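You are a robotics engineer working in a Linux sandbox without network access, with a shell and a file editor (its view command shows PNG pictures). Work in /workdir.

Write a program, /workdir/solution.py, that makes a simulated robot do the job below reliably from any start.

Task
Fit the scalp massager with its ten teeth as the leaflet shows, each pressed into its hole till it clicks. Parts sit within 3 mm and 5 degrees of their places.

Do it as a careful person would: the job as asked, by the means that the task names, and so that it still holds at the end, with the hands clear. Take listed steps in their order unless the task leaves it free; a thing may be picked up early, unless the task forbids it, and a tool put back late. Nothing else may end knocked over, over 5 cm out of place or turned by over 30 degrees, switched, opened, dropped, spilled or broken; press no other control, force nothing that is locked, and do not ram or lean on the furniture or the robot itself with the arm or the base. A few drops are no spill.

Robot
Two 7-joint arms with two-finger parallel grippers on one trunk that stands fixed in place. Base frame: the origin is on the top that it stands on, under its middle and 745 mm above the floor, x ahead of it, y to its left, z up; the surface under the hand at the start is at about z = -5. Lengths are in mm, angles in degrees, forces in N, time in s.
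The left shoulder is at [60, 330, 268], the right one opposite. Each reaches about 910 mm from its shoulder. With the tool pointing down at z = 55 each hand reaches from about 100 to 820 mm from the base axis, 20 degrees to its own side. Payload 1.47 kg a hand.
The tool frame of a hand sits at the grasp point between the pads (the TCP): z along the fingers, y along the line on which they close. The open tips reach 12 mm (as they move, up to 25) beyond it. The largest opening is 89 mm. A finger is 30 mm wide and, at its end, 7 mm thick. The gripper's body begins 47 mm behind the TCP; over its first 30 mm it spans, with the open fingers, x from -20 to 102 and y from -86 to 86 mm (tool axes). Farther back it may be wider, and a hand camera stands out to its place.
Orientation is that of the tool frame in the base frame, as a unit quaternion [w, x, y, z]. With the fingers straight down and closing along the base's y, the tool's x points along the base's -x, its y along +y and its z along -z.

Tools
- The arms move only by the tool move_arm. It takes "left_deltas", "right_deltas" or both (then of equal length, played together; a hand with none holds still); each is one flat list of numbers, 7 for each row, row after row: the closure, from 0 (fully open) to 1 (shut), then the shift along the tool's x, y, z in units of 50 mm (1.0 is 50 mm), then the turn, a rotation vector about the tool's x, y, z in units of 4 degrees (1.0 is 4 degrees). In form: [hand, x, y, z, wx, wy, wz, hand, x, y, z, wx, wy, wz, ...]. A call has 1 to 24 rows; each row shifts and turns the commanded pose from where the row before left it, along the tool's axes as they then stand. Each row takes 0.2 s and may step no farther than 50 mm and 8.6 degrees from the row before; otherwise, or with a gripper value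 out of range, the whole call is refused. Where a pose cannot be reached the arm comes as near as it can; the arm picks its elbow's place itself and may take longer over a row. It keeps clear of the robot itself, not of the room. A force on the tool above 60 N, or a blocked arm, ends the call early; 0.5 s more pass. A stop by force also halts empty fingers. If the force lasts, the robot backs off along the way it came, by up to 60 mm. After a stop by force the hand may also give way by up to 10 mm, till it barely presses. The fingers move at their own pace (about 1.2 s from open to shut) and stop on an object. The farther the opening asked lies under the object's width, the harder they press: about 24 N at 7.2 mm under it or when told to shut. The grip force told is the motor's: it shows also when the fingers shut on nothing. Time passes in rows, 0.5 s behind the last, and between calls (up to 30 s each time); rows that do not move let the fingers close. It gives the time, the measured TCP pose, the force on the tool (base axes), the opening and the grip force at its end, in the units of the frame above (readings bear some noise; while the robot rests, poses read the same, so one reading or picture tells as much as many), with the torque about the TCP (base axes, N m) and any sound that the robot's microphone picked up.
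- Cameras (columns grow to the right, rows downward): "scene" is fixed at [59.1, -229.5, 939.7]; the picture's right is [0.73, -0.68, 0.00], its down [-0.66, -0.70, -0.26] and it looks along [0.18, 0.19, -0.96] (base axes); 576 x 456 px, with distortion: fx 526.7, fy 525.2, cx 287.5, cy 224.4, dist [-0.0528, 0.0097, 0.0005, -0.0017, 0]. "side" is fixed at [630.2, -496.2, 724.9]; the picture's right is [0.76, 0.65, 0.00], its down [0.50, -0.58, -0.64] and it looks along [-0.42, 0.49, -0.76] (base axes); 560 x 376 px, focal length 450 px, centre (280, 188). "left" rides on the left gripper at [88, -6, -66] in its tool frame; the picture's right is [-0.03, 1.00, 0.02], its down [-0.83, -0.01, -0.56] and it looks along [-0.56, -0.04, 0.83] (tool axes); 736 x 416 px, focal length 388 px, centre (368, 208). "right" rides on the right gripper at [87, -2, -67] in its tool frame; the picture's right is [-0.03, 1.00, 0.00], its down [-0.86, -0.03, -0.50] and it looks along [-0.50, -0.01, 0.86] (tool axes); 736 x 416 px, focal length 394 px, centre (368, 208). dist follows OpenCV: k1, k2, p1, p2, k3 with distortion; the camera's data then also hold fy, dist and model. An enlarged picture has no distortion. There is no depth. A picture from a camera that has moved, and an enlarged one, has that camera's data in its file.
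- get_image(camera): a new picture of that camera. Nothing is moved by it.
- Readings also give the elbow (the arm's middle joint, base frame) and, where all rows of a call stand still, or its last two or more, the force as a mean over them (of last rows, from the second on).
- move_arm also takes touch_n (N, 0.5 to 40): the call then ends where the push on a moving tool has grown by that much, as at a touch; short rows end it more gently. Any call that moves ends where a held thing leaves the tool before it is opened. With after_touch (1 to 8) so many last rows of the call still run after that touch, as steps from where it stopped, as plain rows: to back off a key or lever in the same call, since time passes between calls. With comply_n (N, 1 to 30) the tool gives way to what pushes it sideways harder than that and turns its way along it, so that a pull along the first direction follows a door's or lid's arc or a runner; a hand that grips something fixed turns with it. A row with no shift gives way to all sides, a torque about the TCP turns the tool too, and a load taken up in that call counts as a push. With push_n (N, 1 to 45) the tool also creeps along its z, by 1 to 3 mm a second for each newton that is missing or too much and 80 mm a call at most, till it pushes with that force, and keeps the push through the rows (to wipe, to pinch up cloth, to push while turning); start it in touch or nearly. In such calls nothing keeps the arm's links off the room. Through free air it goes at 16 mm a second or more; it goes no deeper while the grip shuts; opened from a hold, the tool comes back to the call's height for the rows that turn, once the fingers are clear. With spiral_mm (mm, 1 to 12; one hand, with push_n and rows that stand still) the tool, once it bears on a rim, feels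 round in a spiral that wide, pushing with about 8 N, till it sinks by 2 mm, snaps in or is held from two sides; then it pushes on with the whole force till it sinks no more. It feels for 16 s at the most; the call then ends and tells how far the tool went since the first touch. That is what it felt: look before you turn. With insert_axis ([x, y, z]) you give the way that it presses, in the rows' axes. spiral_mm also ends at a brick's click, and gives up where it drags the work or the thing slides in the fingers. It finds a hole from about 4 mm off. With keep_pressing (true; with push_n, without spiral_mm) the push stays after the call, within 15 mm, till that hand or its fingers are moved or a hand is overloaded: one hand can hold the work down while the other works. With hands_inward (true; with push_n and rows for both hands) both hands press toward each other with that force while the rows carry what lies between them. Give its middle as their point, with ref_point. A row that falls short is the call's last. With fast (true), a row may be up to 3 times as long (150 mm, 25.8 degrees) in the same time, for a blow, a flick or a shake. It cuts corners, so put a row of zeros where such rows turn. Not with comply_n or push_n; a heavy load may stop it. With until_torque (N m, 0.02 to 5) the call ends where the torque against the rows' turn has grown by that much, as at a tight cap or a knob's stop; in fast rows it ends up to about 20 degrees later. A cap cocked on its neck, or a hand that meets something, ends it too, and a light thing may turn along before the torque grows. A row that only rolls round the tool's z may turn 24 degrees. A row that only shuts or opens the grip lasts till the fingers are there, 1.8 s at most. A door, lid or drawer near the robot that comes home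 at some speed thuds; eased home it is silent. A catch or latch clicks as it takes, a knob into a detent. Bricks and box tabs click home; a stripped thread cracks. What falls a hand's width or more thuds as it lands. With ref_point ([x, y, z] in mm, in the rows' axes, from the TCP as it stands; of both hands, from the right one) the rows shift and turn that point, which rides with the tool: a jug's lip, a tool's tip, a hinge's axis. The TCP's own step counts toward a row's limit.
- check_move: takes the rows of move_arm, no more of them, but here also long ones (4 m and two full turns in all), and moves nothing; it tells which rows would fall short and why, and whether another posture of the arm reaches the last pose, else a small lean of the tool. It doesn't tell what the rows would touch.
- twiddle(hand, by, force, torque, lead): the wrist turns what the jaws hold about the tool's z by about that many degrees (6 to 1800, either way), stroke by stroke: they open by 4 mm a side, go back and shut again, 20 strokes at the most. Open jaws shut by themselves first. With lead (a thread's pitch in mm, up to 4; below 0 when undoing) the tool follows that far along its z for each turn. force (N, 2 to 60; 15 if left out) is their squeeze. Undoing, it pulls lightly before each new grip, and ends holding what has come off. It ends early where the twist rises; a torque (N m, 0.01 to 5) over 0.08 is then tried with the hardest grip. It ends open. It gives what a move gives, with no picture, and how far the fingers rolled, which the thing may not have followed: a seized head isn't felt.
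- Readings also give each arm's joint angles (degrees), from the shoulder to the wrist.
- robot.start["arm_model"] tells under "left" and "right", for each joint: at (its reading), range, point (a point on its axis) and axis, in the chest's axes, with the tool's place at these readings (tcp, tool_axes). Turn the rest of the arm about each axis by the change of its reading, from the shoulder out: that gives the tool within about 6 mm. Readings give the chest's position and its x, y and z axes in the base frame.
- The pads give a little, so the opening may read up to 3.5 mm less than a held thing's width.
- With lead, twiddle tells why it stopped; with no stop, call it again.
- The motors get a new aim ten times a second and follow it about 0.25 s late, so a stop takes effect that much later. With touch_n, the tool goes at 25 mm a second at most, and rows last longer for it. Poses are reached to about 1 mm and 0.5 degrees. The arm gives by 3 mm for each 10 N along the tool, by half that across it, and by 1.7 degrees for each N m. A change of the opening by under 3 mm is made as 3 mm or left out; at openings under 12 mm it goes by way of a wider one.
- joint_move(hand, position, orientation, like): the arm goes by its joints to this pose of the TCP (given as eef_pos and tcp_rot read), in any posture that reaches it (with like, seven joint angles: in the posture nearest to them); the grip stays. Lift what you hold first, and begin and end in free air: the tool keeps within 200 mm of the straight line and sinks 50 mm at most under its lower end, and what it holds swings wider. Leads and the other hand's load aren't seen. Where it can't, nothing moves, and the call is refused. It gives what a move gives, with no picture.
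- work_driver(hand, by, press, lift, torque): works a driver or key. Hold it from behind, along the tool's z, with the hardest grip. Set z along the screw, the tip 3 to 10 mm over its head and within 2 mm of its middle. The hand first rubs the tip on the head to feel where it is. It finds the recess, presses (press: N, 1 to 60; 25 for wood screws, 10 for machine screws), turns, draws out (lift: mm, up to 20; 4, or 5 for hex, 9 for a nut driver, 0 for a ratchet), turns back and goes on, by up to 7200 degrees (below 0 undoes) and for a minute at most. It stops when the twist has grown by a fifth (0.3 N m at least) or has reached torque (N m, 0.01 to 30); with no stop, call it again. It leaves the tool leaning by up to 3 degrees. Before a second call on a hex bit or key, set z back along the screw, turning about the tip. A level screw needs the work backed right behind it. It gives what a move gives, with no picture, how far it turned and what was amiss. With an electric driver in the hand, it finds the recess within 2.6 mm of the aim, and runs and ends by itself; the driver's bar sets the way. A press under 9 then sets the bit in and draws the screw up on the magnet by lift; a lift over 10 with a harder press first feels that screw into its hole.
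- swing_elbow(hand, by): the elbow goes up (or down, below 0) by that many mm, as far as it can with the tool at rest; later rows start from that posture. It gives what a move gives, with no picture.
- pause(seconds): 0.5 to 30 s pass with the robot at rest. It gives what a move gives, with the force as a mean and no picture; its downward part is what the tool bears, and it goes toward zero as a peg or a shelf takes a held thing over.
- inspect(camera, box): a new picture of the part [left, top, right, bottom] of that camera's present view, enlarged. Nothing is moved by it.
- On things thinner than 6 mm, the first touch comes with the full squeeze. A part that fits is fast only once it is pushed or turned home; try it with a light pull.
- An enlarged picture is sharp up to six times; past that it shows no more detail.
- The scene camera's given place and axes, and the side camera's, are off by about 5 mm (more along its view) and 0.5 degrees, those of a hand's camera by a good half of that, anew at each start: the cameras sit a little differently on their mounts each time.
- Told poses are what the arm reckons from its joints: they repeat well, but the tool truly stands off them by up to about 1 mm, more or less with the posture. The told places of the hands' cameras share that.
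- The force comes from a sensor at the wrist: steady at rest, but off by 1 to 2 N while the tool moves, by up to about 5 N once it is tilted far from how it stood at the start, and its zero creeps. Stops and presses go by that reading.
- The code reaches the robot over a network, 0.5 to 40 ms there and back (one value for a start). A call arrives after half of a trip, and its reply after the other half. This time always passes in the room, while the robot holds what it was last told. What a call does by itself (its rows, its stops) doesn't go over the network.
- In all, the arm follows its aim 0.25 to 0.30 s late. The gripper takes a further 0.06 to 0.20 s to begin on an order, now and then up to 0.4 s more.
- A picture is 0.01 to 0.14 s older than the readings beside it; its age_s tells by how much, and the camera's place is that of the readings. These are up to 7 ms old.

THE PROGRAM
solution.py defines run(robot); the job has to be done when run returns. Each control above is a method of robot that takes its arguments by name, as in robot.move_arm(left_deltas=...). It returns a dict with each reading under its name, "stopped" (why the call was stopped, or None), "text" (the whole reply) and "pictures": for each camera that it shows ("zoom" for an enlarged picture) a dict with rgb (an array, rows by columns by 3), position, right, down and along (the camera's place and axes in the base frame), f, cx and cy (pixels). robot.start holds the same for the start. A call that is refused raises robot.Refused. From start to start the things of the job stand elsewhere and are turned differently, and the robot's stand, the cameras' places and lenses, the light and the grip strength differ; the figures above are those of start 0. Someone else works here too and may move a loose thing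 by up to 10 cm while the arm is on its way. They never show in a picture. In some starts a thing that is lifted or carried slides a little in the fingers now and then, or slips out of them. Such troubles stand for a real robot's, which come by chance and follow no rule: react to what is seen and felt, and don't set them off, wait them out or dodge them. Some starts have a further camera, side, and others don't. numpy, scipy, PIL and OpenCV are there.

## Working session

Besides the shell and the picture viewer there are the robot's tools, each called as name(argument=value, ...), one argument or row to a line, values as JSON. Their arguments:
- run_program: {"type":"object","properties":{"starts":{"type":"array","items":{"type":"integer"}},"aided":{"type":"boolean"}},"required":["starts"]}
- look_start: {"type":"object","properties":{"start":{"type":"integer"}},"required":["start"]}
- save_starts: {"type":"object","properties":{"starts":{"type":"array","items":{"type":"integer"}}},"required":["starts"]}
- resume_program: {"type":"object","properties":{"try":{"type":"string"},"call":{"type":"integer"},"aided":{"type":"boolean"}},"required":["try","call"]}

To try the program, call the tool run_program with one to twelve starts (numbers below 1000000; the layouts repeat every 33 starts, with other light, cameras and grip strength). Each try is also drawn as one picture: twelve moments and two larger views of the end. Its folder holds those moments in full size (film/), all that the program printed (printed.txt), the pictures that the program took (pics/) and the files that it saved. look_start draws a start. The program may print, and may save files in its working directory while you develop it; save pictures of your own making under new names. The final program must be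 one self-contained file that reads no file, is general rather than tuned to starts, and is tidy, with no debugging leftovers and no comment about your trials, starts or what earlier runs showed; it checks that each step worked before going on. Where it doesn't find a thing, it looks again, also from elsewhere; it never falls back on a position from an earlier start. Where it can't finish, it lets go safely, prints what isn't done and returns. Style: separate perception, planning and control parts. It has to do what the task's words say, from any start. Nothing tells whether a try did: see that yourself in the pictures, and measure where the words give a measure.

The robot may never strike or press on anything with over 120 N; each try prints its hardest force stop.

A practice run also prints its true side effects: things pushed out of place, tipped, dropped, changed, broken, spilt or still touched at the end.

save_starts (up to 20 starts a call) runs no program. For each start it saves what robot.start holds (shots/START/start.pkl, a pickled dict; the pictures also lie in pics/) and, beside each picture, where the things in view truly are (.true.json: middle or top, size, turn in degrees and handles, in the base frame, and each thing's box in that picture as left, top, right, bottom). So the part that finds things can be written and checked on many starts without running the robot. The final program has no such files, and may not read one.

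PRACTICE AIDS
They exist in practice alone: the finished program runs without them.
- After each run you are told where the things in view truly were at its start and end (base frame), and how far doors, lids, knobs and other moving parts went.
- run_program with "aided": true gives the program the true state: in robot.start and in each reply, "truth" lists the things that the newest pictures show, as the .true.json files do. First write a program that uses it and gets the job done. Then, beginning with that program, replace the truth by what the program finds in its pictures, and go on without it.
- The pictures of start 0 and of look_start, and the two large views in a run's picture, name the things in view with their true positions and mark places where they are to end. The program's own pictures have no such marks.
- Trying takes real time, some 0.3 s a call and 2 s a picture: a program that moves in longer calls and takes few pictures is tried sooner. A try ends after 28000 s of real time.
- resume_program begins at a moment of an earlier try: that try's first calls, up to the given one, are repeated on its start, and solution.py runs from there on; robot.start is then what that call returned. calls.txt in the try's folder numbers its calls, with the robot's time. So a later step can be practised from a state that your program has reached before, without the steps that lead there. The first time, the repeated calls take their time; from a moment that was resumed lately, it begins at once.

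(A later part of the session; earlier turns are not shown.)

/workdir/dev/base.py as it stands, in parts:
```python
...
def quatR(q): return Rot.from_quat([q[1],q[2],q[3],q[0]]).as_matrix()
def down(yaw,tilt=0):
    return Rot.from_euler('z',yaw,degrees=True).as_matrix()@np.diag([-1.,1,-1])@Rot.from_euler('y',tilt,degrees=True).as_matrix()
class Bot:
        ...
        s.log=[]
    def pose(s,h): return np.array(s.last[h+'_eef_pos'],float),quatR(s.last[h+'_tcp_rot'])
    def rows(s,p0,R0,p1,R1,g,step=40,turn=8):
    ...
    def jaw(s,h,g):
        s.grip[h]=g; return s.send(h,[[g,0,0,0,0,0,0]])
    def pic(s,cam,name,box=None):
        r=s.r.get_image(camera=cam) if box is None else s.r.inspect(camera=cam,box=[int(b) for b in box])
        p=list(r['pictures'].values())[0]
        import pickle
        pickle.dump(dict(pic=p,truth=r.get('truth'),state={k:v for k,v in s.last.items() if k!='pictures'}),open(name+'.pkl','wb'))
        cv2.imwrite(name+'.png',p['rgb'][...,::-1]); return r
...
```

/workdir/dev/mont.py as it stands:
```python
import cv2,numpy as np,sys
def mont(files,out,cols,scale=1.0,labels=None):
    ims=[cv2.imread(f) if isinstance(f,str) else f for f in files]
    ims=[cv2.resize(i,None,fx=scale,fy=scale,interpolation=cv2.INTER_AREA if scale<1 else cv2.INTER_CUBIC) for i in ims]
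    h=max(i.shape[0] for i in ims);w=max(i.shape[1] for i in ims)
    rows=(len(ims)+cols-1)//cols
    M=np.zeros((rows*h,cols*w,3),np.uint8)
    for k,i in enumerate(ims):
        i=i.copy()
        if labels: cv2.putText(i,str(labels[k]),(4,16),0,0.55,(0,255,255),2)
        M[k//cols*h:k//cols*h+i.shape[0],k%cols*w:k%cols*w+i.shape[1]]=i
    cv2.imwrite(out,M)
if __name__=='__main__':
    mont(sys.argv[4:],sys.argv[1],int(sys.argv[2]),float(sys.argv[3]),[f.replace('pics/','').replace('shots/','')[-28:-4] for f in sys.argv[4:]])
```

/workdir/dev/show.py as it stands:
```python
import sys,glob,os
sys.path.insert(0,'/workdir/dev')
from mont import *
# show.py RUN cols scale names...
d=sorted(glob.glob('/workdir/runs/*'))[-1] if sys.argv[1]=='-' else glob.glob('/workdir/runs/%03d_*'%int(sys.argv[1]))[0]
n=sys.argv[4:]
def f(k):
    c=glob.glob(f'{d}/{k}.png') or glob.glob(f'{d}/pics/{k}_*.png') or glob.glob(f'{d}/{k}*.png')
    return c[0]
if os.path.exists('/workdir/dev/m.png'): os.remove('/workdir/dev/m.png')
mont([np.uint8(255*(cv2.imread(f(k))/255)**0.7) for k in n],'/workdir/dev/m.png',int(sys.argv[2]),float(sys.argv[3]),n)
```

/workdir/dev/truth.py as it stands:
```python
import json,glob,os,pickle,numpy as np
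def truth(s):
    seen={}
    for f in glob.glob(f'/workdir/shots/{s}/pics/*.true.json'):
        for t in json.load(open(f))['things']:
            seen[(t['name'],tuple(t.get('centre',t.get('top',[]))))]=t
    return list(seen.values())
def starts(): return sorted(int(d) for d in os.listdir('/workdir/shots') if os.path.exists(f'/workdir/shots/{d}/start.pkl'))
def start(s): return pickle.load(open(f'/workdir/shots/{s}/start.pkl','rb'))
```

View /workdir/dev/m.png

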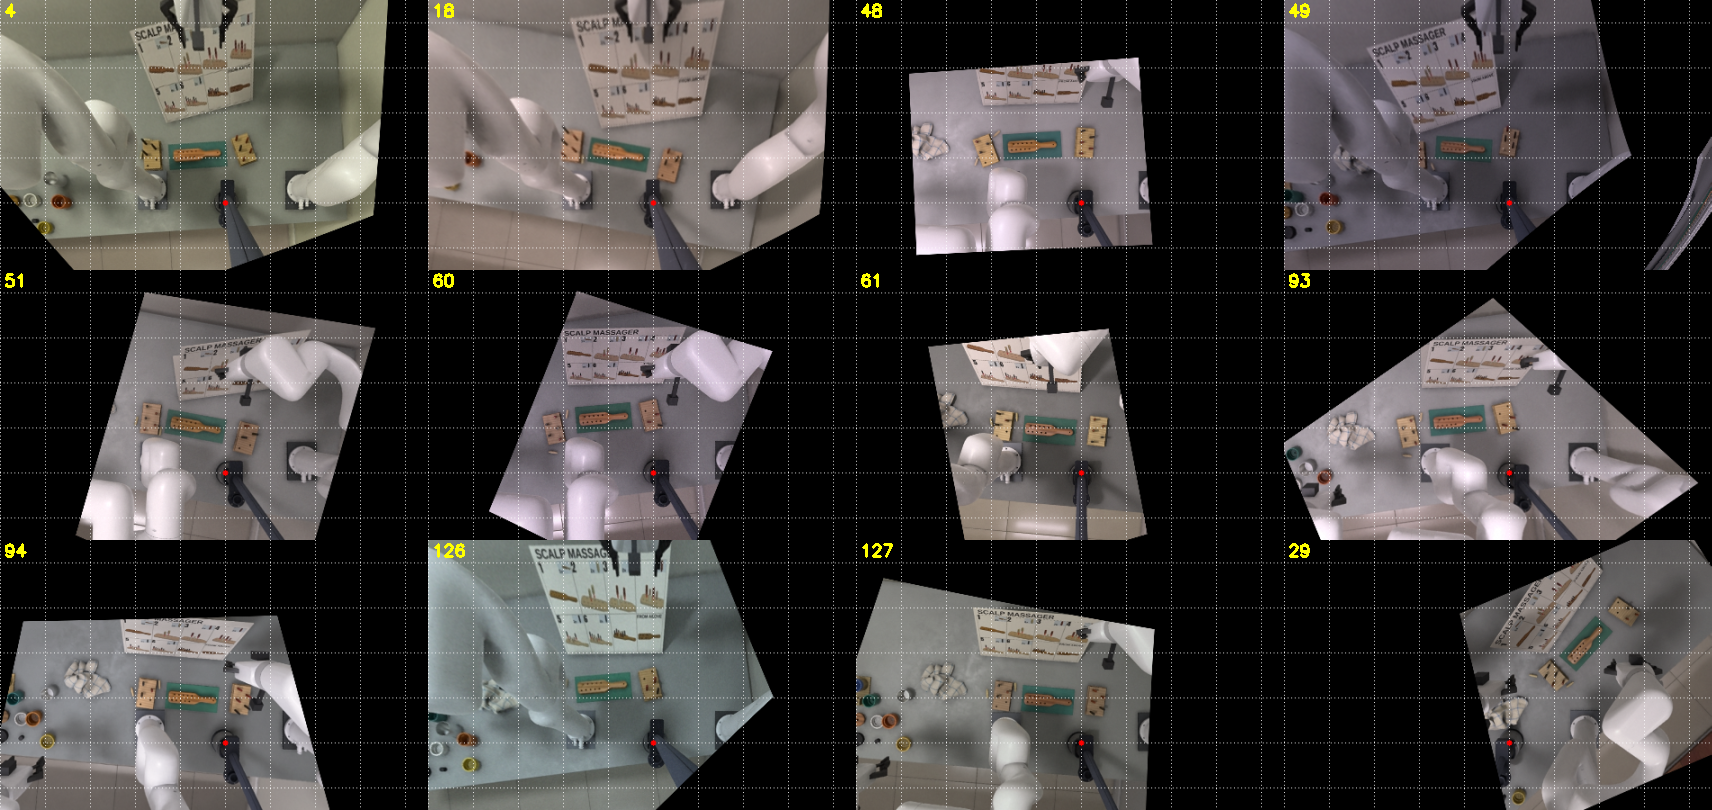

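```bash
cd /workdir; cp dev/base.py solution.py; cat >> solution.py <<'E'
import time,re
def ask(b,h,y0,way):
    p0,R0=b.pose(h); t0=0; rows=[]
    for p,y,t in way:
        n=max(1,int(np.ceil(abs(y-y0)/60)))
        pa=p0.copy()
        for i in range(1,n+1):
            p1=pa+(np.array(p)-pa)*i/n; R1=down(y0+(y-y0)*i/n,t0+(t-t0)*i/n)
            rows+=[0.8,*(R0.T@(p1-p0)/50),*(Rot.from_matrix(R0.T@R1).as_rotvec(degrees=True)/4)]; p0,R0=p1,R1
        y0,t0=y,t
    t=time.time(); r=b.r.check_move(**{h+'_deltas':[float(v) for v in rows]})['text']
    return '%.1fs n=%d '%(time.time()-t,len(rows)//7)+re.sub(r'.*fall short: ','',r)
def run(robot):
    b=Bot(robot); f=open('out.txt','w')
    print(robot.start['left_eef_pos'],robot.start['left_joint angles'],robot.start['right_joint angles'],file=f)
    b.jaw('left',.8); b.jaw('right',.8)
    y0=360 if robot.start['left_joint angles'][6]>0 else 0
    for r in (95,127,160,200,230):
        for dy,t in ((180,0),(90,0),(180,-15),(180,-30),(340,30),(340,50)):
            az=77; u=np.array([np.cos(np.radians(az)),np.sin(np.radians(az)),0]); R=down(az+dy,t)
            p=np.array([60,330,0])+r*u-25*R[:,2]+[0,0,15*abs(np.sin(np.radians(t)))]
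            print('L',r,dy,t,ask(b,'left',y0,[([60,330,200]+330*u,az+dy,t),(p+[0,0,60],az+dy,t),(p,az+dy,t)]),file=f)
    for P in ((154,347),(90,209),(-1,205),(119,233),(185,454)):
        for y in (0,-90,-180,-250):
            p=np.array([*P,22.])
            print('R',P,y,ask(b,'right',0,[([250,50,200],y,0),(p+[0,0,80],y,0),(p,y,0)]),file=f)
    for like in ([-60,0,0,120,0,60,0],[-20,-20,-40,120,0,60,0],[-60,20,0,100,170,-60,170]):
        q=Rot.from_matrix(down(240)).as_quat()[[3,0,1,2]]
        try:
            r=robot.joint_move(hand='left',position=[240,640,250],orientation=list(map(float,q)),like=like); print(r['time'],r['left_eef_pos'],r['left_joint angles'],r['text'].split('\n')[0],r['text'].split('\n')[-1],file=f)
        except robot.Refused as e: print('REF',e,file=f)
    b.pic('side','s'); b.pic('scene','c')
E
```

```text
(no output)
```

run_program(
  starts=[27],
  aided=true,
)

```text
start 27: the program ran to its end; ended at 9 s after 57 calls; force stops 0; side effects: none; picture: runs/008_start27/film.png
truly, at the start (base frame, mm): long wooden tooth middle [210.0, -8.0, 37.0], turned -93.0 degrees; medium wooden tooth middle [246.0, 439.0, 33.0], turned -145.0 degrees; short wooden tooth middle [258.0, 392.0, 4.0], turned -8.0 degrees; medium wooden tooth middle [150.0, 419.0, 33.0], turned -124.0 degrees; long wooden tooth middle [198.0, 429.0, 37.0], turned -62.0 degrees; long wooden tooth middle [166.0, 464.0, 37.0], turned -77.0 degrees; medium wooden tooth middle [224.0, 37.0, 33.0], turned 34.0 degrees; short wooden tooth middle [89.0, 454.0, 4.0], turned -97.0 degrees; medium wooden tooth middle [258.0, 3.0, 33.0], turned 127.0 degrees; long wooden tooth middle [214.0, 474.0, 37.0], turned 101.0 degrees; leaflet middle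 [487.0, 181.0, 131.0], turned -89.0 degrees; orange rice basket middle [4.0, 811.0, 19.0], turned -125.0 degrees; muslin middle [191.0, 723.0, 20.0], its own corners [[275.0, 678.0, 0.0], [238.0, 787.0, 0.0], [135.0, 769.0, 0.0], [171.0, 595.0, 0.0]], 21% lying open; small steel beaker middle [46.0, 883.0, 26.0], turned -53.0 degrees; yellow coarse sieve middle [-102.0, 805.0, 10.0], turned -73.0 degrees; teal soaking cup middle [106.0, 944.0, 21.0], turned -107.0 degrees
truly, at the end (base frame, mm): long wooden tooth middle [210.0, -8.0, 37.0], turned -93.0 degrees; medium wooden tooth middle [246.0, 439.0, 33.0], turned -145.0 degrees; short wooden tooth middle [258.0, 392.0, 4.0], turned -8.0 degrees; medium wooden tooth middle [150.0, 419.0, 33.0], turned -124.0 degrees; long wooden tooth middle [198.0, 429.0, 37.0], turned -62.0 degrees; long wooden tooth middle [166.0, 464.0, 37.0], turned -77.0 degrees; medium wooden tooth middle [224.0, 37.0, 33.0], turned 34.0 degrees; short wooden tooth middle [89.0, 454.0, 4.0], turned -97.0 degrees; medium wooden tooth middle [258.0, 3.0, 33.0], turned 127.0 degrees; long wooden tooth middle [214.0, 474.0, 37.0], turned 101.0 degrees; muslin middle [191.0, 723.0, 20.0], its own corners [[275.0, 678.0, 0.0], [238.0, 787.0, 0.0], [135.0, 769.0, 0.0], [171.0, 595.0, 0.0]], 21% lying open; leaflet middle [487.0, 181.0, 131.0], turned -89.0 degrees; tooth rack middle [194.0, 449.0, 9.0], turned 102.0 degrees; tooth rack middle [253.0, 23.0, 9.0], turned 104.0 degrees; orange rice basket middle [4.0, 811.0, 19.0], turned -125.0 degrees; small steel beaker middle [46.0, 883.0, 26.0], turned -53.0 degrees
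```

```bash
cd /workdir; sed -e 's/every row is in reach/OK/; s/ the last pose//; s/no clear posture reaches from here/NOPOSTURE/; s/ degrees/deg/' runs/007*/out.txt; python3 dev/show.py - 2 1.3 s c
```

```text
sed: can't read runs/007*/out.txt: No such file or directory
```

View /workdir/dev/m.png

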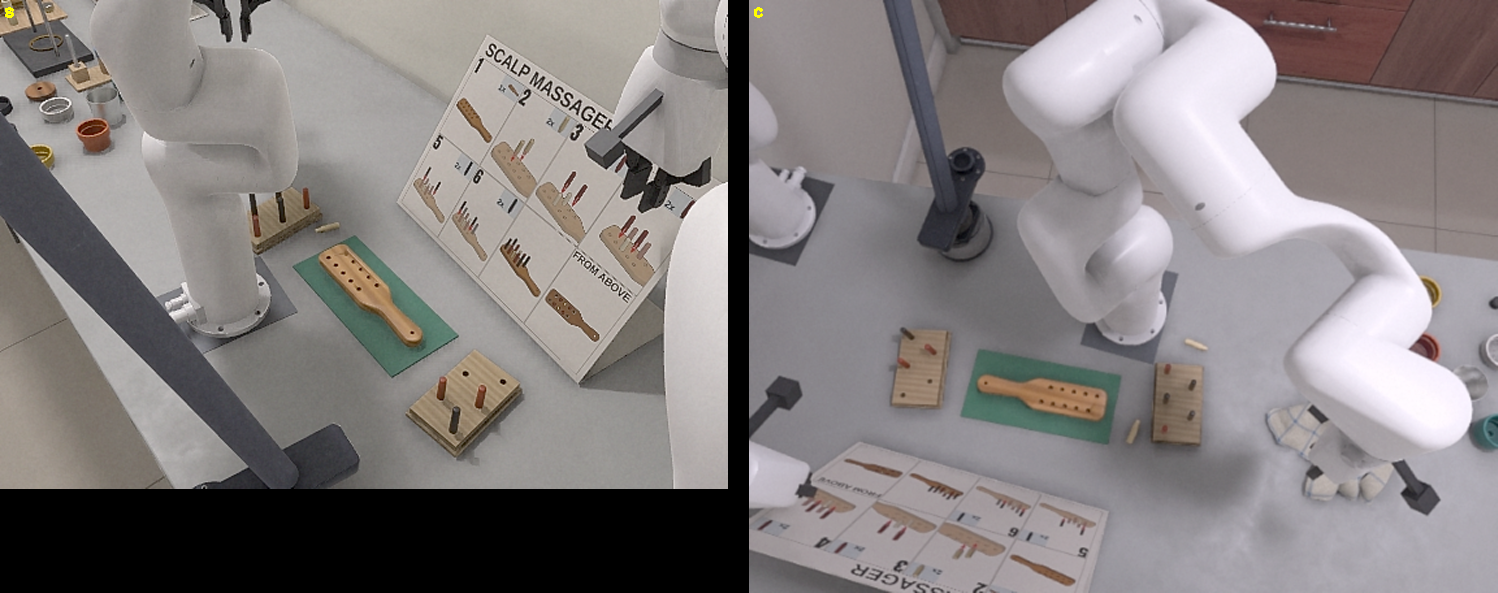

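```bash
cd /workdir; sed -e 's/every row is in reach/OK/; s/ the last pose//; s/no clear posture reaches from here/NOPOSTURE/; s/ degrees/deg/' runs/008*/out.txt
```

```text
[68.5, 730.0, 254.4] [-89.2, -14.2, 0.4, 127.4, 0.1, 66.8, 91.1] [32.7, 11.1, 9.3, 96.3, -1.9, 72.7, -137.7]
L 95 180 0 0.4s n=4 row 3, 4 (row 3: joint 2, 4 at its end (1 is at the shoulder); short by 45.0 mm and 0.0deg; NOPOSTURE; it does with the tool turned by [-25.0, -16.0, 0.0] degrees about the base axes)
L 95 90 0 0.6s n=6 row 5, 6 (row 5: joint 2, 4 at its end (1 is at the shoulder); short by 45.0 mm and 0.0deg; NOPOSTURE)
L 95 180 -15 0.4s n=4 row 4 (row 4: joint 2, 4 at its end (1 is at the shoulder); short by 8.0 mm and 0.0deg; another posture of the arm reaches)
L 95 180 -30 0.1s n=4 OK
L 95 340 30 0.3s n=3 row 2, 3 (row 2: the arm would meet the robot's body; short by 16.0 mm and 0.0deg; NOPOSTURE; it does with the tool turned by [-7.0, -11.0, 7.0] degrees about the base axes)
L 95 340 50 0.3s n=3 OK
L 127 180 0 0.4s n=4 row 3, 4 (row 3: joint 2, 4 at its end (1 is at the shoulder); short by 20.0 mm and 0.0deg; another posture of the arm reaches)
L 127 90 0 0.6s n=6 row 5, 6 (row 5: joint 2, 4 at its end (1 is at the shoulder); short by 20.0 mm and 0.0deg; NOPOSTURE; it does with the tool turned by [-13.0, -8.0, 0.0] degrees about the base axes)
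L 127 180 -15 0.1s n=4 OK
L 127 180 -30 0.1s n=4 OK
L 127 340 30 0.1s n=3 OK
L 127 340 50 0.3s n=3 OK
L 160 180 0 0.4s n=4 row 4 (row 4: joint 2, 4 at its end (1 is at the shoulder); short by 41.0 mm and 0.0deg; another posture of the arm reaches)
L 160 90 0 0.6s n=6 row 6 (row 6: joint 2, 4 at its end (1 is at the shoulder); short by 41.0 mm and 0.0deg; another posture of the arm reaches)
L 160 180 -15 0.1s n=4 OK
L 160 180 -30 0.1s n=4 OK
L 160 340 30 0.1s n=3 OK
L 160 340 50 0.1s n=3 OK
L 200 180 0 0.1s n=4 OK
L 200 90 0 0.1s n=6 OK
L 200 180 -15 0.1s n=4 OK
L 200 180 -30 0.1s n=4 OK
L 200 340 30 0.1s n=3 OK
L 200 340 50 0.1s n=3 OK
L 230 180 0 0.1s n=4 OK
L 230 90 0 0.1s n=6 OK
L 230 180 -15 0.1s n=4 OK
L 230 180 -30 0.1s n=4 OK
L 230 340 30 0.1s n=3 OK
L 230 340 50 0.1s n=3 OK
R (154, 347) 0 0.3s n=3 row 2, 3 (row 2: the arm would meet the other arm; short by 140.0 mm and 0.0deg; NOPOSTURE)
R (154, 347) -90 0.4s n=4 row 3, 4 (row 3: the arm would meet the other arm; short by 156.0 mm and 0.0deg; NOPOSTURE)
R (154, 347) -180 0.6s n=5 row 4, 5 (row 4: the arm would meet the other arm; short by 140.0 mm and 0.0deg; NOPOSTURE)
R (154, 347) -250 0.7s n=7 row 6, 7 (row 6: the arm would meet the other arm; short by 140.0 mm and 0.0deg; NOPOSTURE)
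R (90, 209) 0 0.3s n=3 row 2, 3 (row 2: the arm would meet the other arm; short by 28.0 mm and 0.0deg; NOPOSTURE; it does with the tool turned by [11.0, 11.0, 0.0] degrees about the base axes)
R (90, 209) -90 0.3s n=4 row 3, 4 (row 3: the arm would meet the other arm; short by 48.0 mm and 0.0deg; NOPOSTURE; it does with the tool turned by [21.0, 21.0, 0.0] degrees about the base axes)
R (90, 209) -180 0.5s n=5 row 4, 5 (row 4: the arm would meet the other arm; short by 28.0 mm and 0.0deg; NOPOSTURE; it does with the tool turned by [15.0, 0.0, 0.0] degrees about the base axes)
R (90, 209) -250 0.7s n=7 row 6, 7 (row 6: the arm would meet the other arm; short by 28.0 mm and 0.0deg; another posture of the arm reaches)
R (-1, 205) 0 0.1s n=3 OK
R (-1, 205) -90 0.4s n=4 row 3, 4 (row 3: the arm would meet the other arm; short by 97.0 mm and 0.0deg; NOPOSTURE; it does with the tool turned by [11.0, -11.0, 0.0] degrees about the base axes)
R (-1, 205) -180 0.1s n=5 OK
R (-1, 205) -250 0.1s n=7 OK
R (119, 233) 0 0.3s n=3 row 2, 3 (row 2: the arm would meet the other arm; short by 52.0 mm and 0.0deg; NOPOSTURE; it does with the tool turned by [0.0, 30.0, 0.0] degrees about the base axes)
R (119, 233) -90 0.4s n=4 row 3, 4 (row 3: the arm would meet the other arm; short by 52.0 mm and 0.0deg; NOPOSTURE; it does with the tool turned by [21.0, 21.0, 0.0] degrees about the base axes)
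R (119, 233) -180 0.6s n=5 row 4, 5 (row 4: the arm would meet the other arm; short by 52.0 mm and 0.0deg; NOPOSTURE; it does with the tool turned by [30.0, 0.0, 0.0] degrees about the base axes)
R (119, 233) -250 0.7s n=7 row 6, 7 (row 6: the arm would meet the other arm; short by 52.0 mm and 0.0deg; NOPOSTURE; it does with the tool turned by [6.0, 14.0, 0.0] degrees about the base axes)
R (185, 454) 0 0.4s n=3 row 2, 3 (row 2: the arm would meet the other arm; short by 206.0 mm and 0.0deg; NOPOSTURE)
R (185, 454) -90 0.4s n=4 row 3, 4 (row 3: the arm would meet the other arm; short by 207.0 mm and 0.0deg; NOPOSTURE)
R (185, 454) -180 0.6s n=5 row 4, 5 (row 4: the arm would meet the other arm; short by 206.0 mm and 0.0deg; NOPOSTURE)
R (185, 454) -250 0.7s n=7 row 6, 7 (row 6: the arm would meet the other arm; short by 219.0 mm and 0.0deg; NOPOSTURE)
6.2 [240.4, 640.0, 250.0] [-59.6, -22.6, -0.1, 135.5, -0.2, 66.8, 0.3] time: 6.2 chest axes: [[1.0, 0.0, 0.0], [0.0, 1.0, 0.0], [0.0, 0.0, 1.0]]
7.6 [240.5, 640.1, 249.5] [-29.3, -25.4, -26.5, 135.2, -12.1, 68.1, 11.1] time: 7.6 chest axes: [[1.0, 0.0, 0.0], [0.0, 1.0, 0.0], [0.0, 0.0, 1.0]]
8.9 [240.4, 639.8, 249.7] [-59.1, -22.6, -0.6, 135.6, -0.4, 66.8, 0.6] time: 8.9 chest axes: [[1.0, 0.0, 0.0], [0.0, 1.0, 0.0], [0.0, 0.0, 1.0]]
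```

```bash
mkdir -p /workdir/src; cd /workdir/src; cat > 10_view.py <<'E'
# ======================================================================
# Geometry
# ======================================================================

def unit(v):
    v = np.asarray(v, float)
    return v / np.maximum(np.linalg.norm(v, axis=-1, keepdims=True), 1e-9)


def heading(yaw, pitch=0.0):
    """Unit vector with that bearing and elevation."""
    a, b = np.broadcast_arrays(np.radians(yaw), np.radians(pitch))
    return np.stack([np.cos(a) * np.cos(b), np.sin(a) * np.cos(b), np.sin(b)], -1)


def bearing(v):
    v = np.asarray(v, float)
    return np.degrees(np.arctan2(v[..., 1], v[..., 0]))


def wrap(angle):
    return (angle + 180.0) % 360.0 - 180.0


def rotation(vector):
    """Rotation matrices of rotation vectors given in degrees."""
    return Rotation.from_rotvec(vector, degrees=True).as_matrix()


def turn_between(a, b):
    """Rotation vector of the shortest turn that takes direction a to b."""
    axis = np.cross(a, b)
    angle = np.arctan2(np.linalg.norm(axis, axis=-1), np.sum(a * b, -1))
    return unit(axis) * np.degrees(angle)[..., None]


class Frame:
    """A placement: origin, axes (as columns) and a size factor."""

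    def __init__(self, origin, axes=np.eye(3), scale=1.0):
        self.origin, self.axes, self.scale = np.asarray(origin, float), axes, scale

    @classmethod
    def flat(cls, x, y, z, yaw, scale=1.0):
        return cls([x, y, z], rotation(UP * yaw), scale)

    @classmethod
    def along(cls, origin, axis, scale=1.0):
        """A frame whose z axis is the given direction."""
        z = unit(axis)
        x = unit(np.cross(np.eye(3)[np.argmin(np.abs(z))], z))
        return cls(origin, np.column_stack([x, np.cross(z, x), z]), scale)

    @property
    def yaw(self):
        return float(bearing(self.axes[:, 0]))

    @property
    def axis(self):
        return self.axes[:, 2]

    def out(self, points):
        return self.origin + self.scale * np.asarray(points, float) @ self.axes.T

    def into(self, points):
        return (np.asarray(points, float) - self.origin) @ self.axes / self.scale

    def carry(self, inner):
        """Where a frame that is given inside this one stands outside it."""
        return Frame(self.out(inner.origin), self.axes @ inner.axes, self.scale * inner.scale)

    def relative(self, outer):
        """The reverse of carry."""
        return Frame(self.into(outer.origin), self.axes.T @ outer.axes, outer.scale / self.scale)

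    def moved(self, step):
        """Shifted by step[:3], turned by step[3:6] and grown by the share step[6]."""
        return Frame(self.origin + step[:3], rotation(step[3:6]) @ self.axes,
                     self.scale * (1.0 + step[6]))


def freedoms(shifts=(), turns=(), growth=0.0):
    """Steps for Frame.moved, each as large as the uncertainty that it stands for."""
    steps = [[*v, 0, 0, 0, 0] for v in shifts] + [[0, 0, 0, *v, 0] for v in turns]
    return np.array(steps + [[0] * 6 + [growth]] * bool(growth), float)


def corners(box):
    return np.array(list(itertools.product(*np.transpose(box))), float)


def rings(profile, centre=(0.0, 0.0)):
    """Points on a solid of revolution with the given (height, radius) profile."""
    circle = heading(np.arange(0, 360, 7.5))
    return np.vstack([circle * r + [centre[0], centre[1], z] for z, r in profile])


def grid(*ranges):
    """All combinations of the values, as one flat array for each range."""
    return [g.ravel().astype(float) for g in np.meshgrid(*ranges, indexing="ij")]


# ======================================================================
# Perception: pictures and outline fitting
# ======================================================================

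class View:
    """One picture with its camera."""

    def __init__(self, picture):
        self.rgb = np.asarray(picture["rgb"], np.float32)
        self.size = np.array(self.rgb.shape[1::-1])
        self.camera = Frame(picture["position"], np.column_stack(
            [picture["right"], picture["down"], picture["along"]]))
        self.focal = np.array([picture["f"], picture.get("fy") or picture["f"]], float)
        self.centre = np.array([picture["cx"], picture["cy"]], float) - 0.5
        self.distortion = picture.get("dist")
        self.blocked = np.zeros(self.rgb.shape[:2], np.uint8)
        self.white = np.ones(3)
        self.tool = None

    def project(self, points):
        p = self.camera.into(points)
        depth = np.maximum(p[..., 2], 1.0)
        x, y = p[..., 0] / depth, p[..., 1] / depth
        if self.distortion is not None:
            k1, k2, p1, p2, k3 = self.distortion
            r = np.minimum(x * x + y * y, 2.0)
            g = 1 + r * (k1 + r * (k2 + r * k3))
            x, y = (x * g + 2 * p1 * x * y + p2 * (r + 2 * x * x),
                    y * g + p1 * (r + 2 * y * y) + 2 * p2 * x * y)
        return np.clip(np.stack([x, y], -1) * self.focal + self.centre, -2e4, 2e4)

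    def pixels_per_mm(self, point):
        return self.focal[0] / max(self.camera.into(point)[2], 1.0)

    def cover(self, solids, margin=0):
        """Mask of the pixels that convex solids (point sets) take up."""
        mask = np.zeros_like(self.blocked)
        for solid in solids:
            if self.camera.into(solid)[:, 2].max() > 20:
                hull = cv2.convexHull(np.round(self.project(solid)).astype(np.int32))
                cv2.fillConvexPoly(mask, hull, 1)
                if margin:
                    cv2.polylines(mask, [hull], True, 1, 2 * int(math.ceil(margin)))
        return mask

    def sees(self, pixels, mask=None):
        """Which pixel positions lie in the picture and are not masked."""
        mask = self.blocked if mask is None else mask
        index = np.round(pixels).astype(int)
        inside = np.all((index >= 2) & (index < self.size - 2), -1)
        index = np.clip(index, 0, self.size - 1)
        return inside & (mask[index[..., 1], index[..., 0]] == 0)

    def sample(self, pixels, blur=0.0):
        """White-balanced colours at a two-dimensional array of pixel positions."""
        rgb = cv2.GaussianBlur(self.rgb, (0, 0), blur) if blur > 0.3 else self.rgb
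        colours = cv2.remap(rgb, pixels.astype(np.float32), None, cv2.INTER_LINEAR,
                            borderMode=cv2.BORDER_REPLICATE)
        return colours / self.white.astype(np.float32)


@dataclass
class Contour:
    """Points of a model's outline in one view, in the model's own frame.

    The tangents run clockwise in the picture; contrast is the colour direction
    in which the inside differs from the outside, or zero if that is unknown.
    """
    view: View
    points: np.ndarray
    tangents: np.ndarray
    contrast: np.ndarray
    mask: np.ndarray


def silhouette(view, frame, solids, spacing, contrast, mask):
    """The outline of a union of convex solids, sampled every spacing mm."""
    hulls = []
    for solid in solids:
        pixels = view.project(frame.out(solid)).astype(np.float32)
        order = cv2.convexHull(pixels, returnPoints=False).ravel()
        order = np.append(order, order[0])
        hulls.append((solid[order], pixels[order]))
    step = max(spacing * view.pixels_per_mm(frame.origin), 2.0)
    points, tangents = [], []
    for solid, pixels in hulls:
        length = np.append(0, np.cumsum(np.linalg.norm(np.diff(pixels, axis=0), axis=1)))
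        at = np.arange(step / 2, length[-1], max(step, length[-1] / 400))
        side = np.searchsorted(length, at) - 1
        share = (at - length[side]) / (length[side + 1] - length[side])
        tangent = solid[side + 1] - solid[side]
        point = solid[side] + share[:, None] * tangent
        seen = view.project(frame.out(point))
        keep = view.sees(seen, mask)
        for _, other in hulls:
            if other is not pixels:
                keep &= np.array([cv2.pointPolygonTest(other, tuple(p), True) < -1.5
                                  for p in seen], bool)
        points.append(point[keep])
        tangents.append(unit(tangent[keep]))
    return Contour(view, np.vstack(points), np.vstack(tangents), contrast, mask)


def edges_across(contour, pixels, normals, reach):
    """Offsets (px) and strengths (0 to 1) of the clearest edges on each normal."""
    offsets = np.arange(-reach, reach + 1.0)
    line = pixels[:, None] + offsets[None, :, None] * normals[:, None]
    beside = normals[:, None, ::-1] * [1, -1]
    strips = np.array([contour.view.sample(line + k * beside) for k in (-2, -1, 0, 1, 2)])
    colour = ndimage.gaussian_filter1d(strips.mean(0), 1.1, axis=1)
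    slope = np.gradient(colour, axis=1)
    slant = ndimage.gaussian_filter1d(strips[3:].mean(0) - strips[:2].mean(0), 1.1, axis=1) / 3
    steep = np.linalg.norm(slope @ EDGE_COLOURS, axis=-1)
    clear = (steep - 0.7 * np.linalg.norm(slant @ EDGE_COLOURS, axis=-1)) / (colour.mean(-1) + 25)
    clear = np.maximum(clear, 0) ** 2
    strength = clear / (clear + FAINT_EDGE ** 2)
    strength *= np.where(slope @ contour.contrast > 0, 0.25, 1.0)
    strength *= contour.view.sees(line, contour.mask)
    before, here, after = steep[:, :-2], steep[:, 1:-1], steep[:, 2:]
    strength = strength[:, 1:-1] * ((here > before) & (here >= after))
    where = offsets[1:-1] + np.clip(
        0.5 * (after - before) / np.maximum(2 * here - before - after, 1e-6), -1, 1)
    best = np.argsort(-strength, axis=1)[:, :6]
    return np.take_along_axis(where, best, 1), np.take_along_axis(strength, best, 1)


@dataclass
class Fit:
    frame: Frame
    support: float      # share of the visible outline that lies on a clear edge
    parts: list         # the same for each contour
    count: int          # number of outline points in sight


def fit_outline(outline, guess, free, starts=150):
    """Move a model within its freedoms until its outline lies on picture edges.

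    outline(frame) gives the model's contours. The first round tries many
    starting points on a linearised model; the later ones polish the best.
    """
    state = np.zeros(len(free))
    fit = Fit(guess, 0.0, [], 0)
    for spread, tries in ((1.0, starts), (0.2, starts // 5 + 1), (0.0, 1)):
        frame = guess.moved(state @ free)
        nudged = [guess.moved((state + 0.01 * e) @ free) for e in np.eye(len(free))]
        slopes, places, strengths, widths, owner = [], [], [], [], []
        contours = outline(frame)
        for index, c in enumerate(contours):
            if len(c.points) == 0:
                continue
            pixels = c.view.project(frame.out(c.points))
            ahead = c.view.project(frame.out(c.points + 0.05 * c.tangents))
            normals = unit(ahead - pixels)[:, ::-1] * [1, -1]
            slope = np.stack([np.sum((c.view.project(f.out(c.points)) - pixels) * normals, 1)
                              for f in nudged], 1) / 0.01
            reach = int(min(7 + 2.2 * spread * np.linalg.norm(slope, axis=1).max(), 160))
            place, strength = edges_across(c, pixels, normals, reach)
            slopes.append(slope)
            places.append(place)
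            strengths.append(strength)
            widths += [0.7 + 0.08 * c.view.pixels_per_mm(frame.origin)] * len(pixels)
            owner += [index] * len(pixels)
        if len(owner) < 12:
            return Fit(guess, 0.0, [0.0] * len(contours), len(owner))
        slope, place, strength = np.vstack(slopes), np.vstack(places), np.vstack(strengths)
        width, owner = np.array(widths), np.array(owner)
        steps = spread * np.random.default_rng(0).normal(size=(tries, len(free)))
        steps[0] = 0
        loose = spread * np.linalg.norm(slope, axis=1)
        for slack in (0.3, 0.2, 0.12, 0.06, 0.03, 0.0, 0.0, 0.0):
            sigma = width + slack * loose
            miss = (place - (steps @ slope.T)[..., None]) / sigma[:, None]
            match = strength * np.exp(-0.5 * miss ** 2)
            nearest = match.argmax(-1)
            match = match.max(-1)
            weighted = (0.2 * match / sigma ** 2)[:, None, :] * slope.T
            target = place[np.arange(len(place)), nearest]
            steps = np.linalg.solve(weighted @ slope + np.eye(len(free)),
                                    weighted @ target[..., None] - state[:, None])[..., 0]
        best = np.argmax(match.mean(1) - 0.004 * np.sum((state + steps) ** 2, 1))
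        state = state + steps[best]
        parts = [float(match[best][owner == i].mean()) if np.any(owner == i) else 0.0
                 for i in range(len(contours))]
        fit = Fit(guess.moved(state @ free), float(match[best].mean()), parts, len(owner))
    return fit


E
cat > 00_head.py <<'E'
"""Fit the ten teeth of the scalp massager, in the leaflet's order.

The file has three parts: perception (models fitted to the pictures), planning
(grasps, viewpoints and routes that are in reach and clear of things) and
control (the moves, and the job with its checks). Units: mm, degrees, N.
"""

import itertools
import math
from dataclasses import dataclass, field

import cv2
import numpy as np
from scipy import ndimage
from scipy.spatial.transform import Rotation

UP = np.array([0.0, 0.0, 1.0])

# Colour directions in which a thing differs from what lies around it.
DARKER = np.array([-1.0, -1.0, -1.0])
REDDER = np.array([1.0, -0.5, -0.5])
ANY_COLOUR = np.zeros(3)
# Brightness and two hue differences, weighted as they count toward an edge.
EDGE_COLOURS = np.array([[1 / 3, 1 / 3, 1 / 3], [1.2, -1.2, 0], [0.6, 0.6, -1.2]]).T
FAINT_EDGE = 0.012


E
cat > ../dev/build.sh <<'E'
cd /workdir; cat src/[0-9]*.py > dev/sol.py
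E
sh ../dev/build.sh; cd ../dev; cat > fing.py <<'E'
from truth import *; from sol import *; import base
from scipy.optimize import least_squares
np.set_printoptions(precision=2,suppress=True,linewidth=200)
def segs(g):
    xf,zt,zp,xb=g
    # on the +y finger, clockwise in the picture
    return [((xb,44.4,-2),(xb,44.4,8)),((-11,44.4,zp),(10,44.4,zp)),((15,47.2,zt),(15,50.6,zt)),((xf,51.4,9),(xf,51.4,-4))]
def contour(v,g):
    P=[];T=[];I=[]
    for sgn in(1,-1):
        for i,(a,b) in enumerate(segs(g)):
            a=np.array(a)*[1,sgn,1];b=np.array(b)*[1,sgn,1]
            P+=list(np.linspace(a,b,10));T+=[unit(b-a)*sgn]*10;I+=[i]*10
    return Contour(v,np.array(P),np.array(T),DARKER,v.blocked),np.array(I)
V=[]
for s in starts():
    st=start(s)
    for h in('left','right'):
        V.append((s,h,View(st['pictures'][h]),Frame(st[h+'_eef_pos'],base.quatR(st[h+'_tcp_rot']))))
g=np.array([15.5,11.5,11,-14.])
for it in range(6):
    D=[];res=[];S=[]
    for s,h,v,t in V:
        c,I=contour(v,g)
        f=fit_outline(lambda fr:[c],t,freedoms(np.eye(3)*3),60); S.append(f.support)
        if f.support<.6: continue
        d=t.into(f.frame.origin);D.append(d)
        px=v.project(f.frame.out(c.points));n=unit(v.project(f.frame.out(c.points+.05*c.tangents))-px)[:,::-1]*[1,-1]
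        pl,stg=edges_across(c,px,n,4)
        ok=stg[:,0]>.7
        res.append((v,t,d,px+pl[:,:1]*n,n,ok))
    D=np.array(D);m=np.mean(D,0)
    def r(g2):
        out=[];ds=[]
        for v,t,d,q,n,ok in res:
            P=contour(v,g2)[0].points
            e=lambda d:np.sum((v.project(t.out(P+d))-q)*n,1)[ok]
            e0=e(d);J=np.stack([e(d+k)-e0 for k in np.eye(3)*.1],1)/.1
            x=-np.linalg.lstsq(J,e0,rcond=None)[0];out+=list(e0+J@x);ds.append(d+x)
        return np.r_[out,np.mean(ds,0)*np.sqrt(len(ds))/2*1.0]
    o=least_squares(r,g,loss='soft_l1',f_scale=2,max_nfev=6,diff_step=1e-3);g=o.x
    print(len(D),np.percentile(S,[0,5,25,50]),'mean',m,'sd',D.std(0),'g',g,'rms',np.median(np.abs(o.fun)))
E
time python3 fing.py
```

```text
101 [0.35 0.52 0.66 0.74] mean [ 0.01 -0.63 -0.16] sd [2.   2.03 2.75] g [ 15.9   11.14  11.13 -14.34] rms 0.20461041335563032
113 [0.4  0.61 0.78 0.9 ] mean [ 0.08 -0.69 -0.18] sd [2.02 2.07 2.8 ] g [ 15.95  11.    10.95 -14.3 ] rms 0.18780618253094677
113 [0.4  0.61 0.78 0.9 ] mean [ 0.04 -0.69  0.  ] sd [2.02 2.07 2.8 ] g [ 15.95  11.01  10.95 -14.3 ] rms 0.18843147447426914
113 [0.4  0.61 0.78 0.9 ] mean [ 0.04 -0.69 -0.  ] sd [2.02 2.07 2.8 ] g [ 15.95  11.01  10.95 -14.3 ] rms 0.188247224550465
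113 [0.4  0.61 0.78 0.9 ] mean [ 0.04 -0.69 -0.  ] sd [2.02 2.07 2.8 ] g [ 15.95  11.01  10.95 -14.3 ] rms 0.18815294712856043
113 [0.4  0.61 0.78 0.9 ] mean [ 0.04 -0.69 -0.  ] sd [2.02 2.07 2.8 ] g [ 15.95  11.01  10.95 -14.3 ] rms 0.18817246933495174
real	0m11.554s
user	0m10.801s
sys	0m0.673s
```

```bash
cd /workdir/dev; cat > shp.py <<'E'
exec(open('fing.py').read().split('V=[]')[0])
from mont import mont
g=np.array([15.95,11,10.95,-14.3]);st=start(0);cal={}
for h in('left','right'):
    v=View(st['pictures'][h]);t=Frame(st[h+'_eef_pos'],base.quatR(st[h+'_tcp_rot']))
    f=fit_outline(lambda fr:[contour(v,g)[0]],t,freedoms(np.eye(3)*3),60);cal[h]=t.into(f.frame.origin);print(h,cal[h],f.support)
def L(run,n,h='right'):
    d=pickle.load(open(f'../runs/{run:03d}_start0/{n}.pkl','rb'));v=View(d['pic']);v.camera.origin=v.camera.origin-base.quatR(d['state'][h+'_tcp_rot'])@cal[h];return v
vs=[L(5,'m2'),L(5,'m3'),L(3,'backz')]
B=Frame.flat(311,-116,15,-91.4)
H=[]
for y,x0 in((12.5,-77),(-12.5,-87)):
  for i in range(5):
    f=fit_outline(lambda fr:[silhouette(v,fr,[rings([(0,3.8)])],.5,DARKER,v.blocked) for v in vs],Frame(B.out([x0+19.2*i,y,0])),freedoms(np.eye(3)*2,growth=.1))
    print(B.into(f.frame.origin),round(f.frame.scale*3.8,2),np.round(f.parts,2));H.append(B.into(f.frame.origin))
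H=np.array(H);s=(H[4,0]-H[0,0]+H[9,0]-H[5,0])/8/19;print('scale',s)
def ortho(v,F,xr,yr,z,k):
    Y,X=np.meshgrid(np.arange(yr,-yr,-1/k),np.arange(-xr,xr,1/k),indexing='ij')
    im=np.uint8(255*(v.sample(v.project(F.out(np.stack([X,Y,X*0+z],-1))))/255)**.6)[...,::-1].copy()
    st=int(k*(10 if xr>40 else 5));im[::st,::3]=255;im[::3,::st]=255;return im
B.scale=s;B.origin=B.out([0,H[:,1].mean(),0]);B.origin[2]+=H[:,2].mean()
a=ortho(L(3,'back'),B,110,40,-4,4);b=ortho(vs[1],B,110,40,-5,4)
c=ortho(L(3,'lyingz','left'),Frame.flat(373,80,0,98,s),25,10,0,17.6)
d=ortho(L(3,'rack'),Frame.flat(277,-328,14,-8,s),110,50,0,4)
mont([a,b,c,d],'m.png',2)
E
python3 shp.py
```

```text
left [ 1.   -1.13 -1.92] 0.9365217697840235
right [ 0.27 -1.67 -0.86] 0.934704609469212
[-79.75  12.75  -0.48] 3.58 [0.56 0.89 0.81]
[-60.67  12.76  -0.44] 3.64 [0.55 0.87 0.85]
[-41.48  12.75  -0.44] 3.65 [0.64 0.92 0.79]
[-22.27  12.78  -0.49] 3.65 [0.64 0.93 0.81]
[-3.05 12.81 -0.51] 3.67 [0.76 0.96 0.84]
[-89.48 -12.39  -0.5 ] 3.7 [0.67 0.99 0.93]
[-70.3  -12.39  -0.5 ] 3.7 [0.71 0.99 0.93]
[-51.1  -12.39  -0.53] 3.71 [0.78 0.99 0.93]
[-31.89 -12.4   -0.51] 3.71 [0.83 0.99 0.93]
[-12.68 -12.42  -0.46] 3.72 [0.87 0.98 0.94]
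scale 1.0098537306496091
```

View /workdir/dev/m.png

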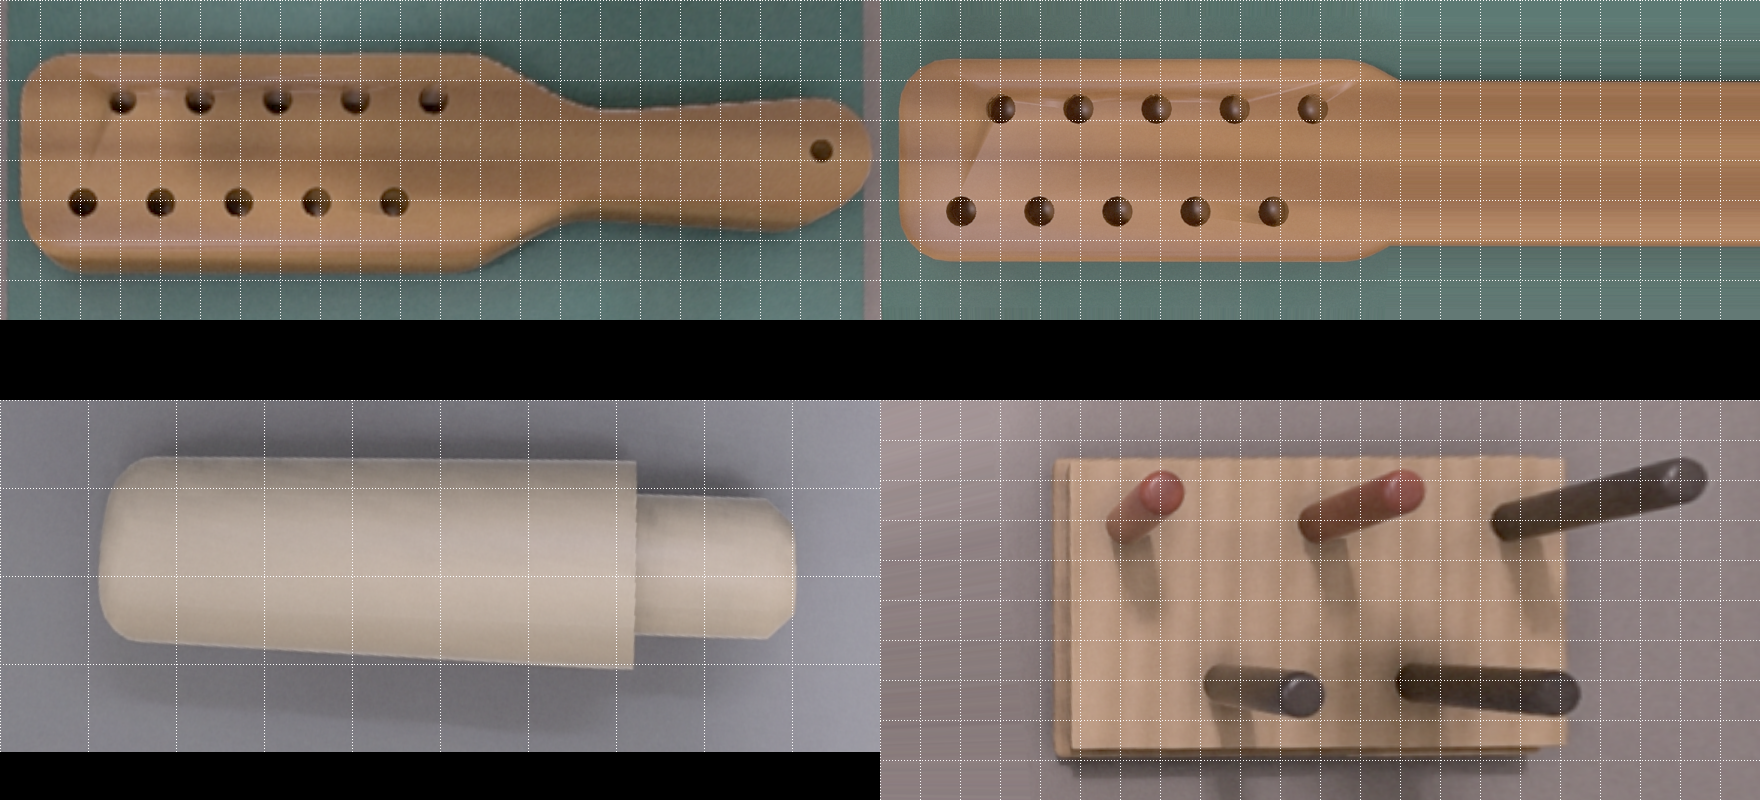

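```bash
cd /workdir/dev; cat > lf.py <<'E'
from truth import *; from sol import *
from mont import mont
ims=[]
for n in('leaf2','leaf'):
    v=View(pickle.load(open(f'../runs/003_start0/{n}.pkl','rb'))['pic'])
    F=Frame.flat(450.6,-175.7,-5,-99,398/420).carry(Frame([0,0,0],rotation([62,0,0])))
    f=fit_outline(lambda fr:[silhouette(v,fr,[corners([(-210,0,-.1),(210,297,0)])],4,ANY_COLOUR,v.blocked)],F,freedoms(np.eye(3)[:2]*8,[F.axes[:,0]*4,UP*1]))
    print(f.support,f.frame.origin,np.degrees(np.arcsin(f.frame.axes[2,1])));F=f.frame
    Y,X=np.meshgrid(np.arange(320,-20,-.6),np.arange(-240,240,.6),indexing='ij')
    im=np.uint8(v.sample(v.project(F.out(np.stack([X,Y,X*0],-1)))))[...,::-1].copy()
    w=np.log((im[...,2]+8.)/(im[...,0]+8.));w-=np.median(w)
    n,lab,st,c=cv2.connectedComponentsWithStats(cv2.morphologyEx(np.uint8(w>.2),cv2.MORPH_OPEN,np.ones((9,9))))
    print([(int(-240+.6*x),int(320-.6*y)) for (x,y),s in zip(c[1:],st[1:]) if s[4]>1000])
    im[::100,::3]=255;im[::3,::100]=255;ims.append(im)
mont(ims,'m.png',2,.7)
E
python3 lf.py
```

```text
0.7914360824791568 [ 454.69277725 -173.87988466   -5.        ] 60.02992892819078
[(166, 177), (-151, 190), (-43, 170), (56, 165), (52, 63), (149, 64), (-51, 48), (-154, 45)]
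0.7860368923026582 [ 450.88997915 -173.38218927   -5.        ] 57.9942784203853
[(159, 171), (-49, 165), (-158, 185), (50, 159), (46, 61), (141, 62), (-56, 46), (-156, 43)]
```

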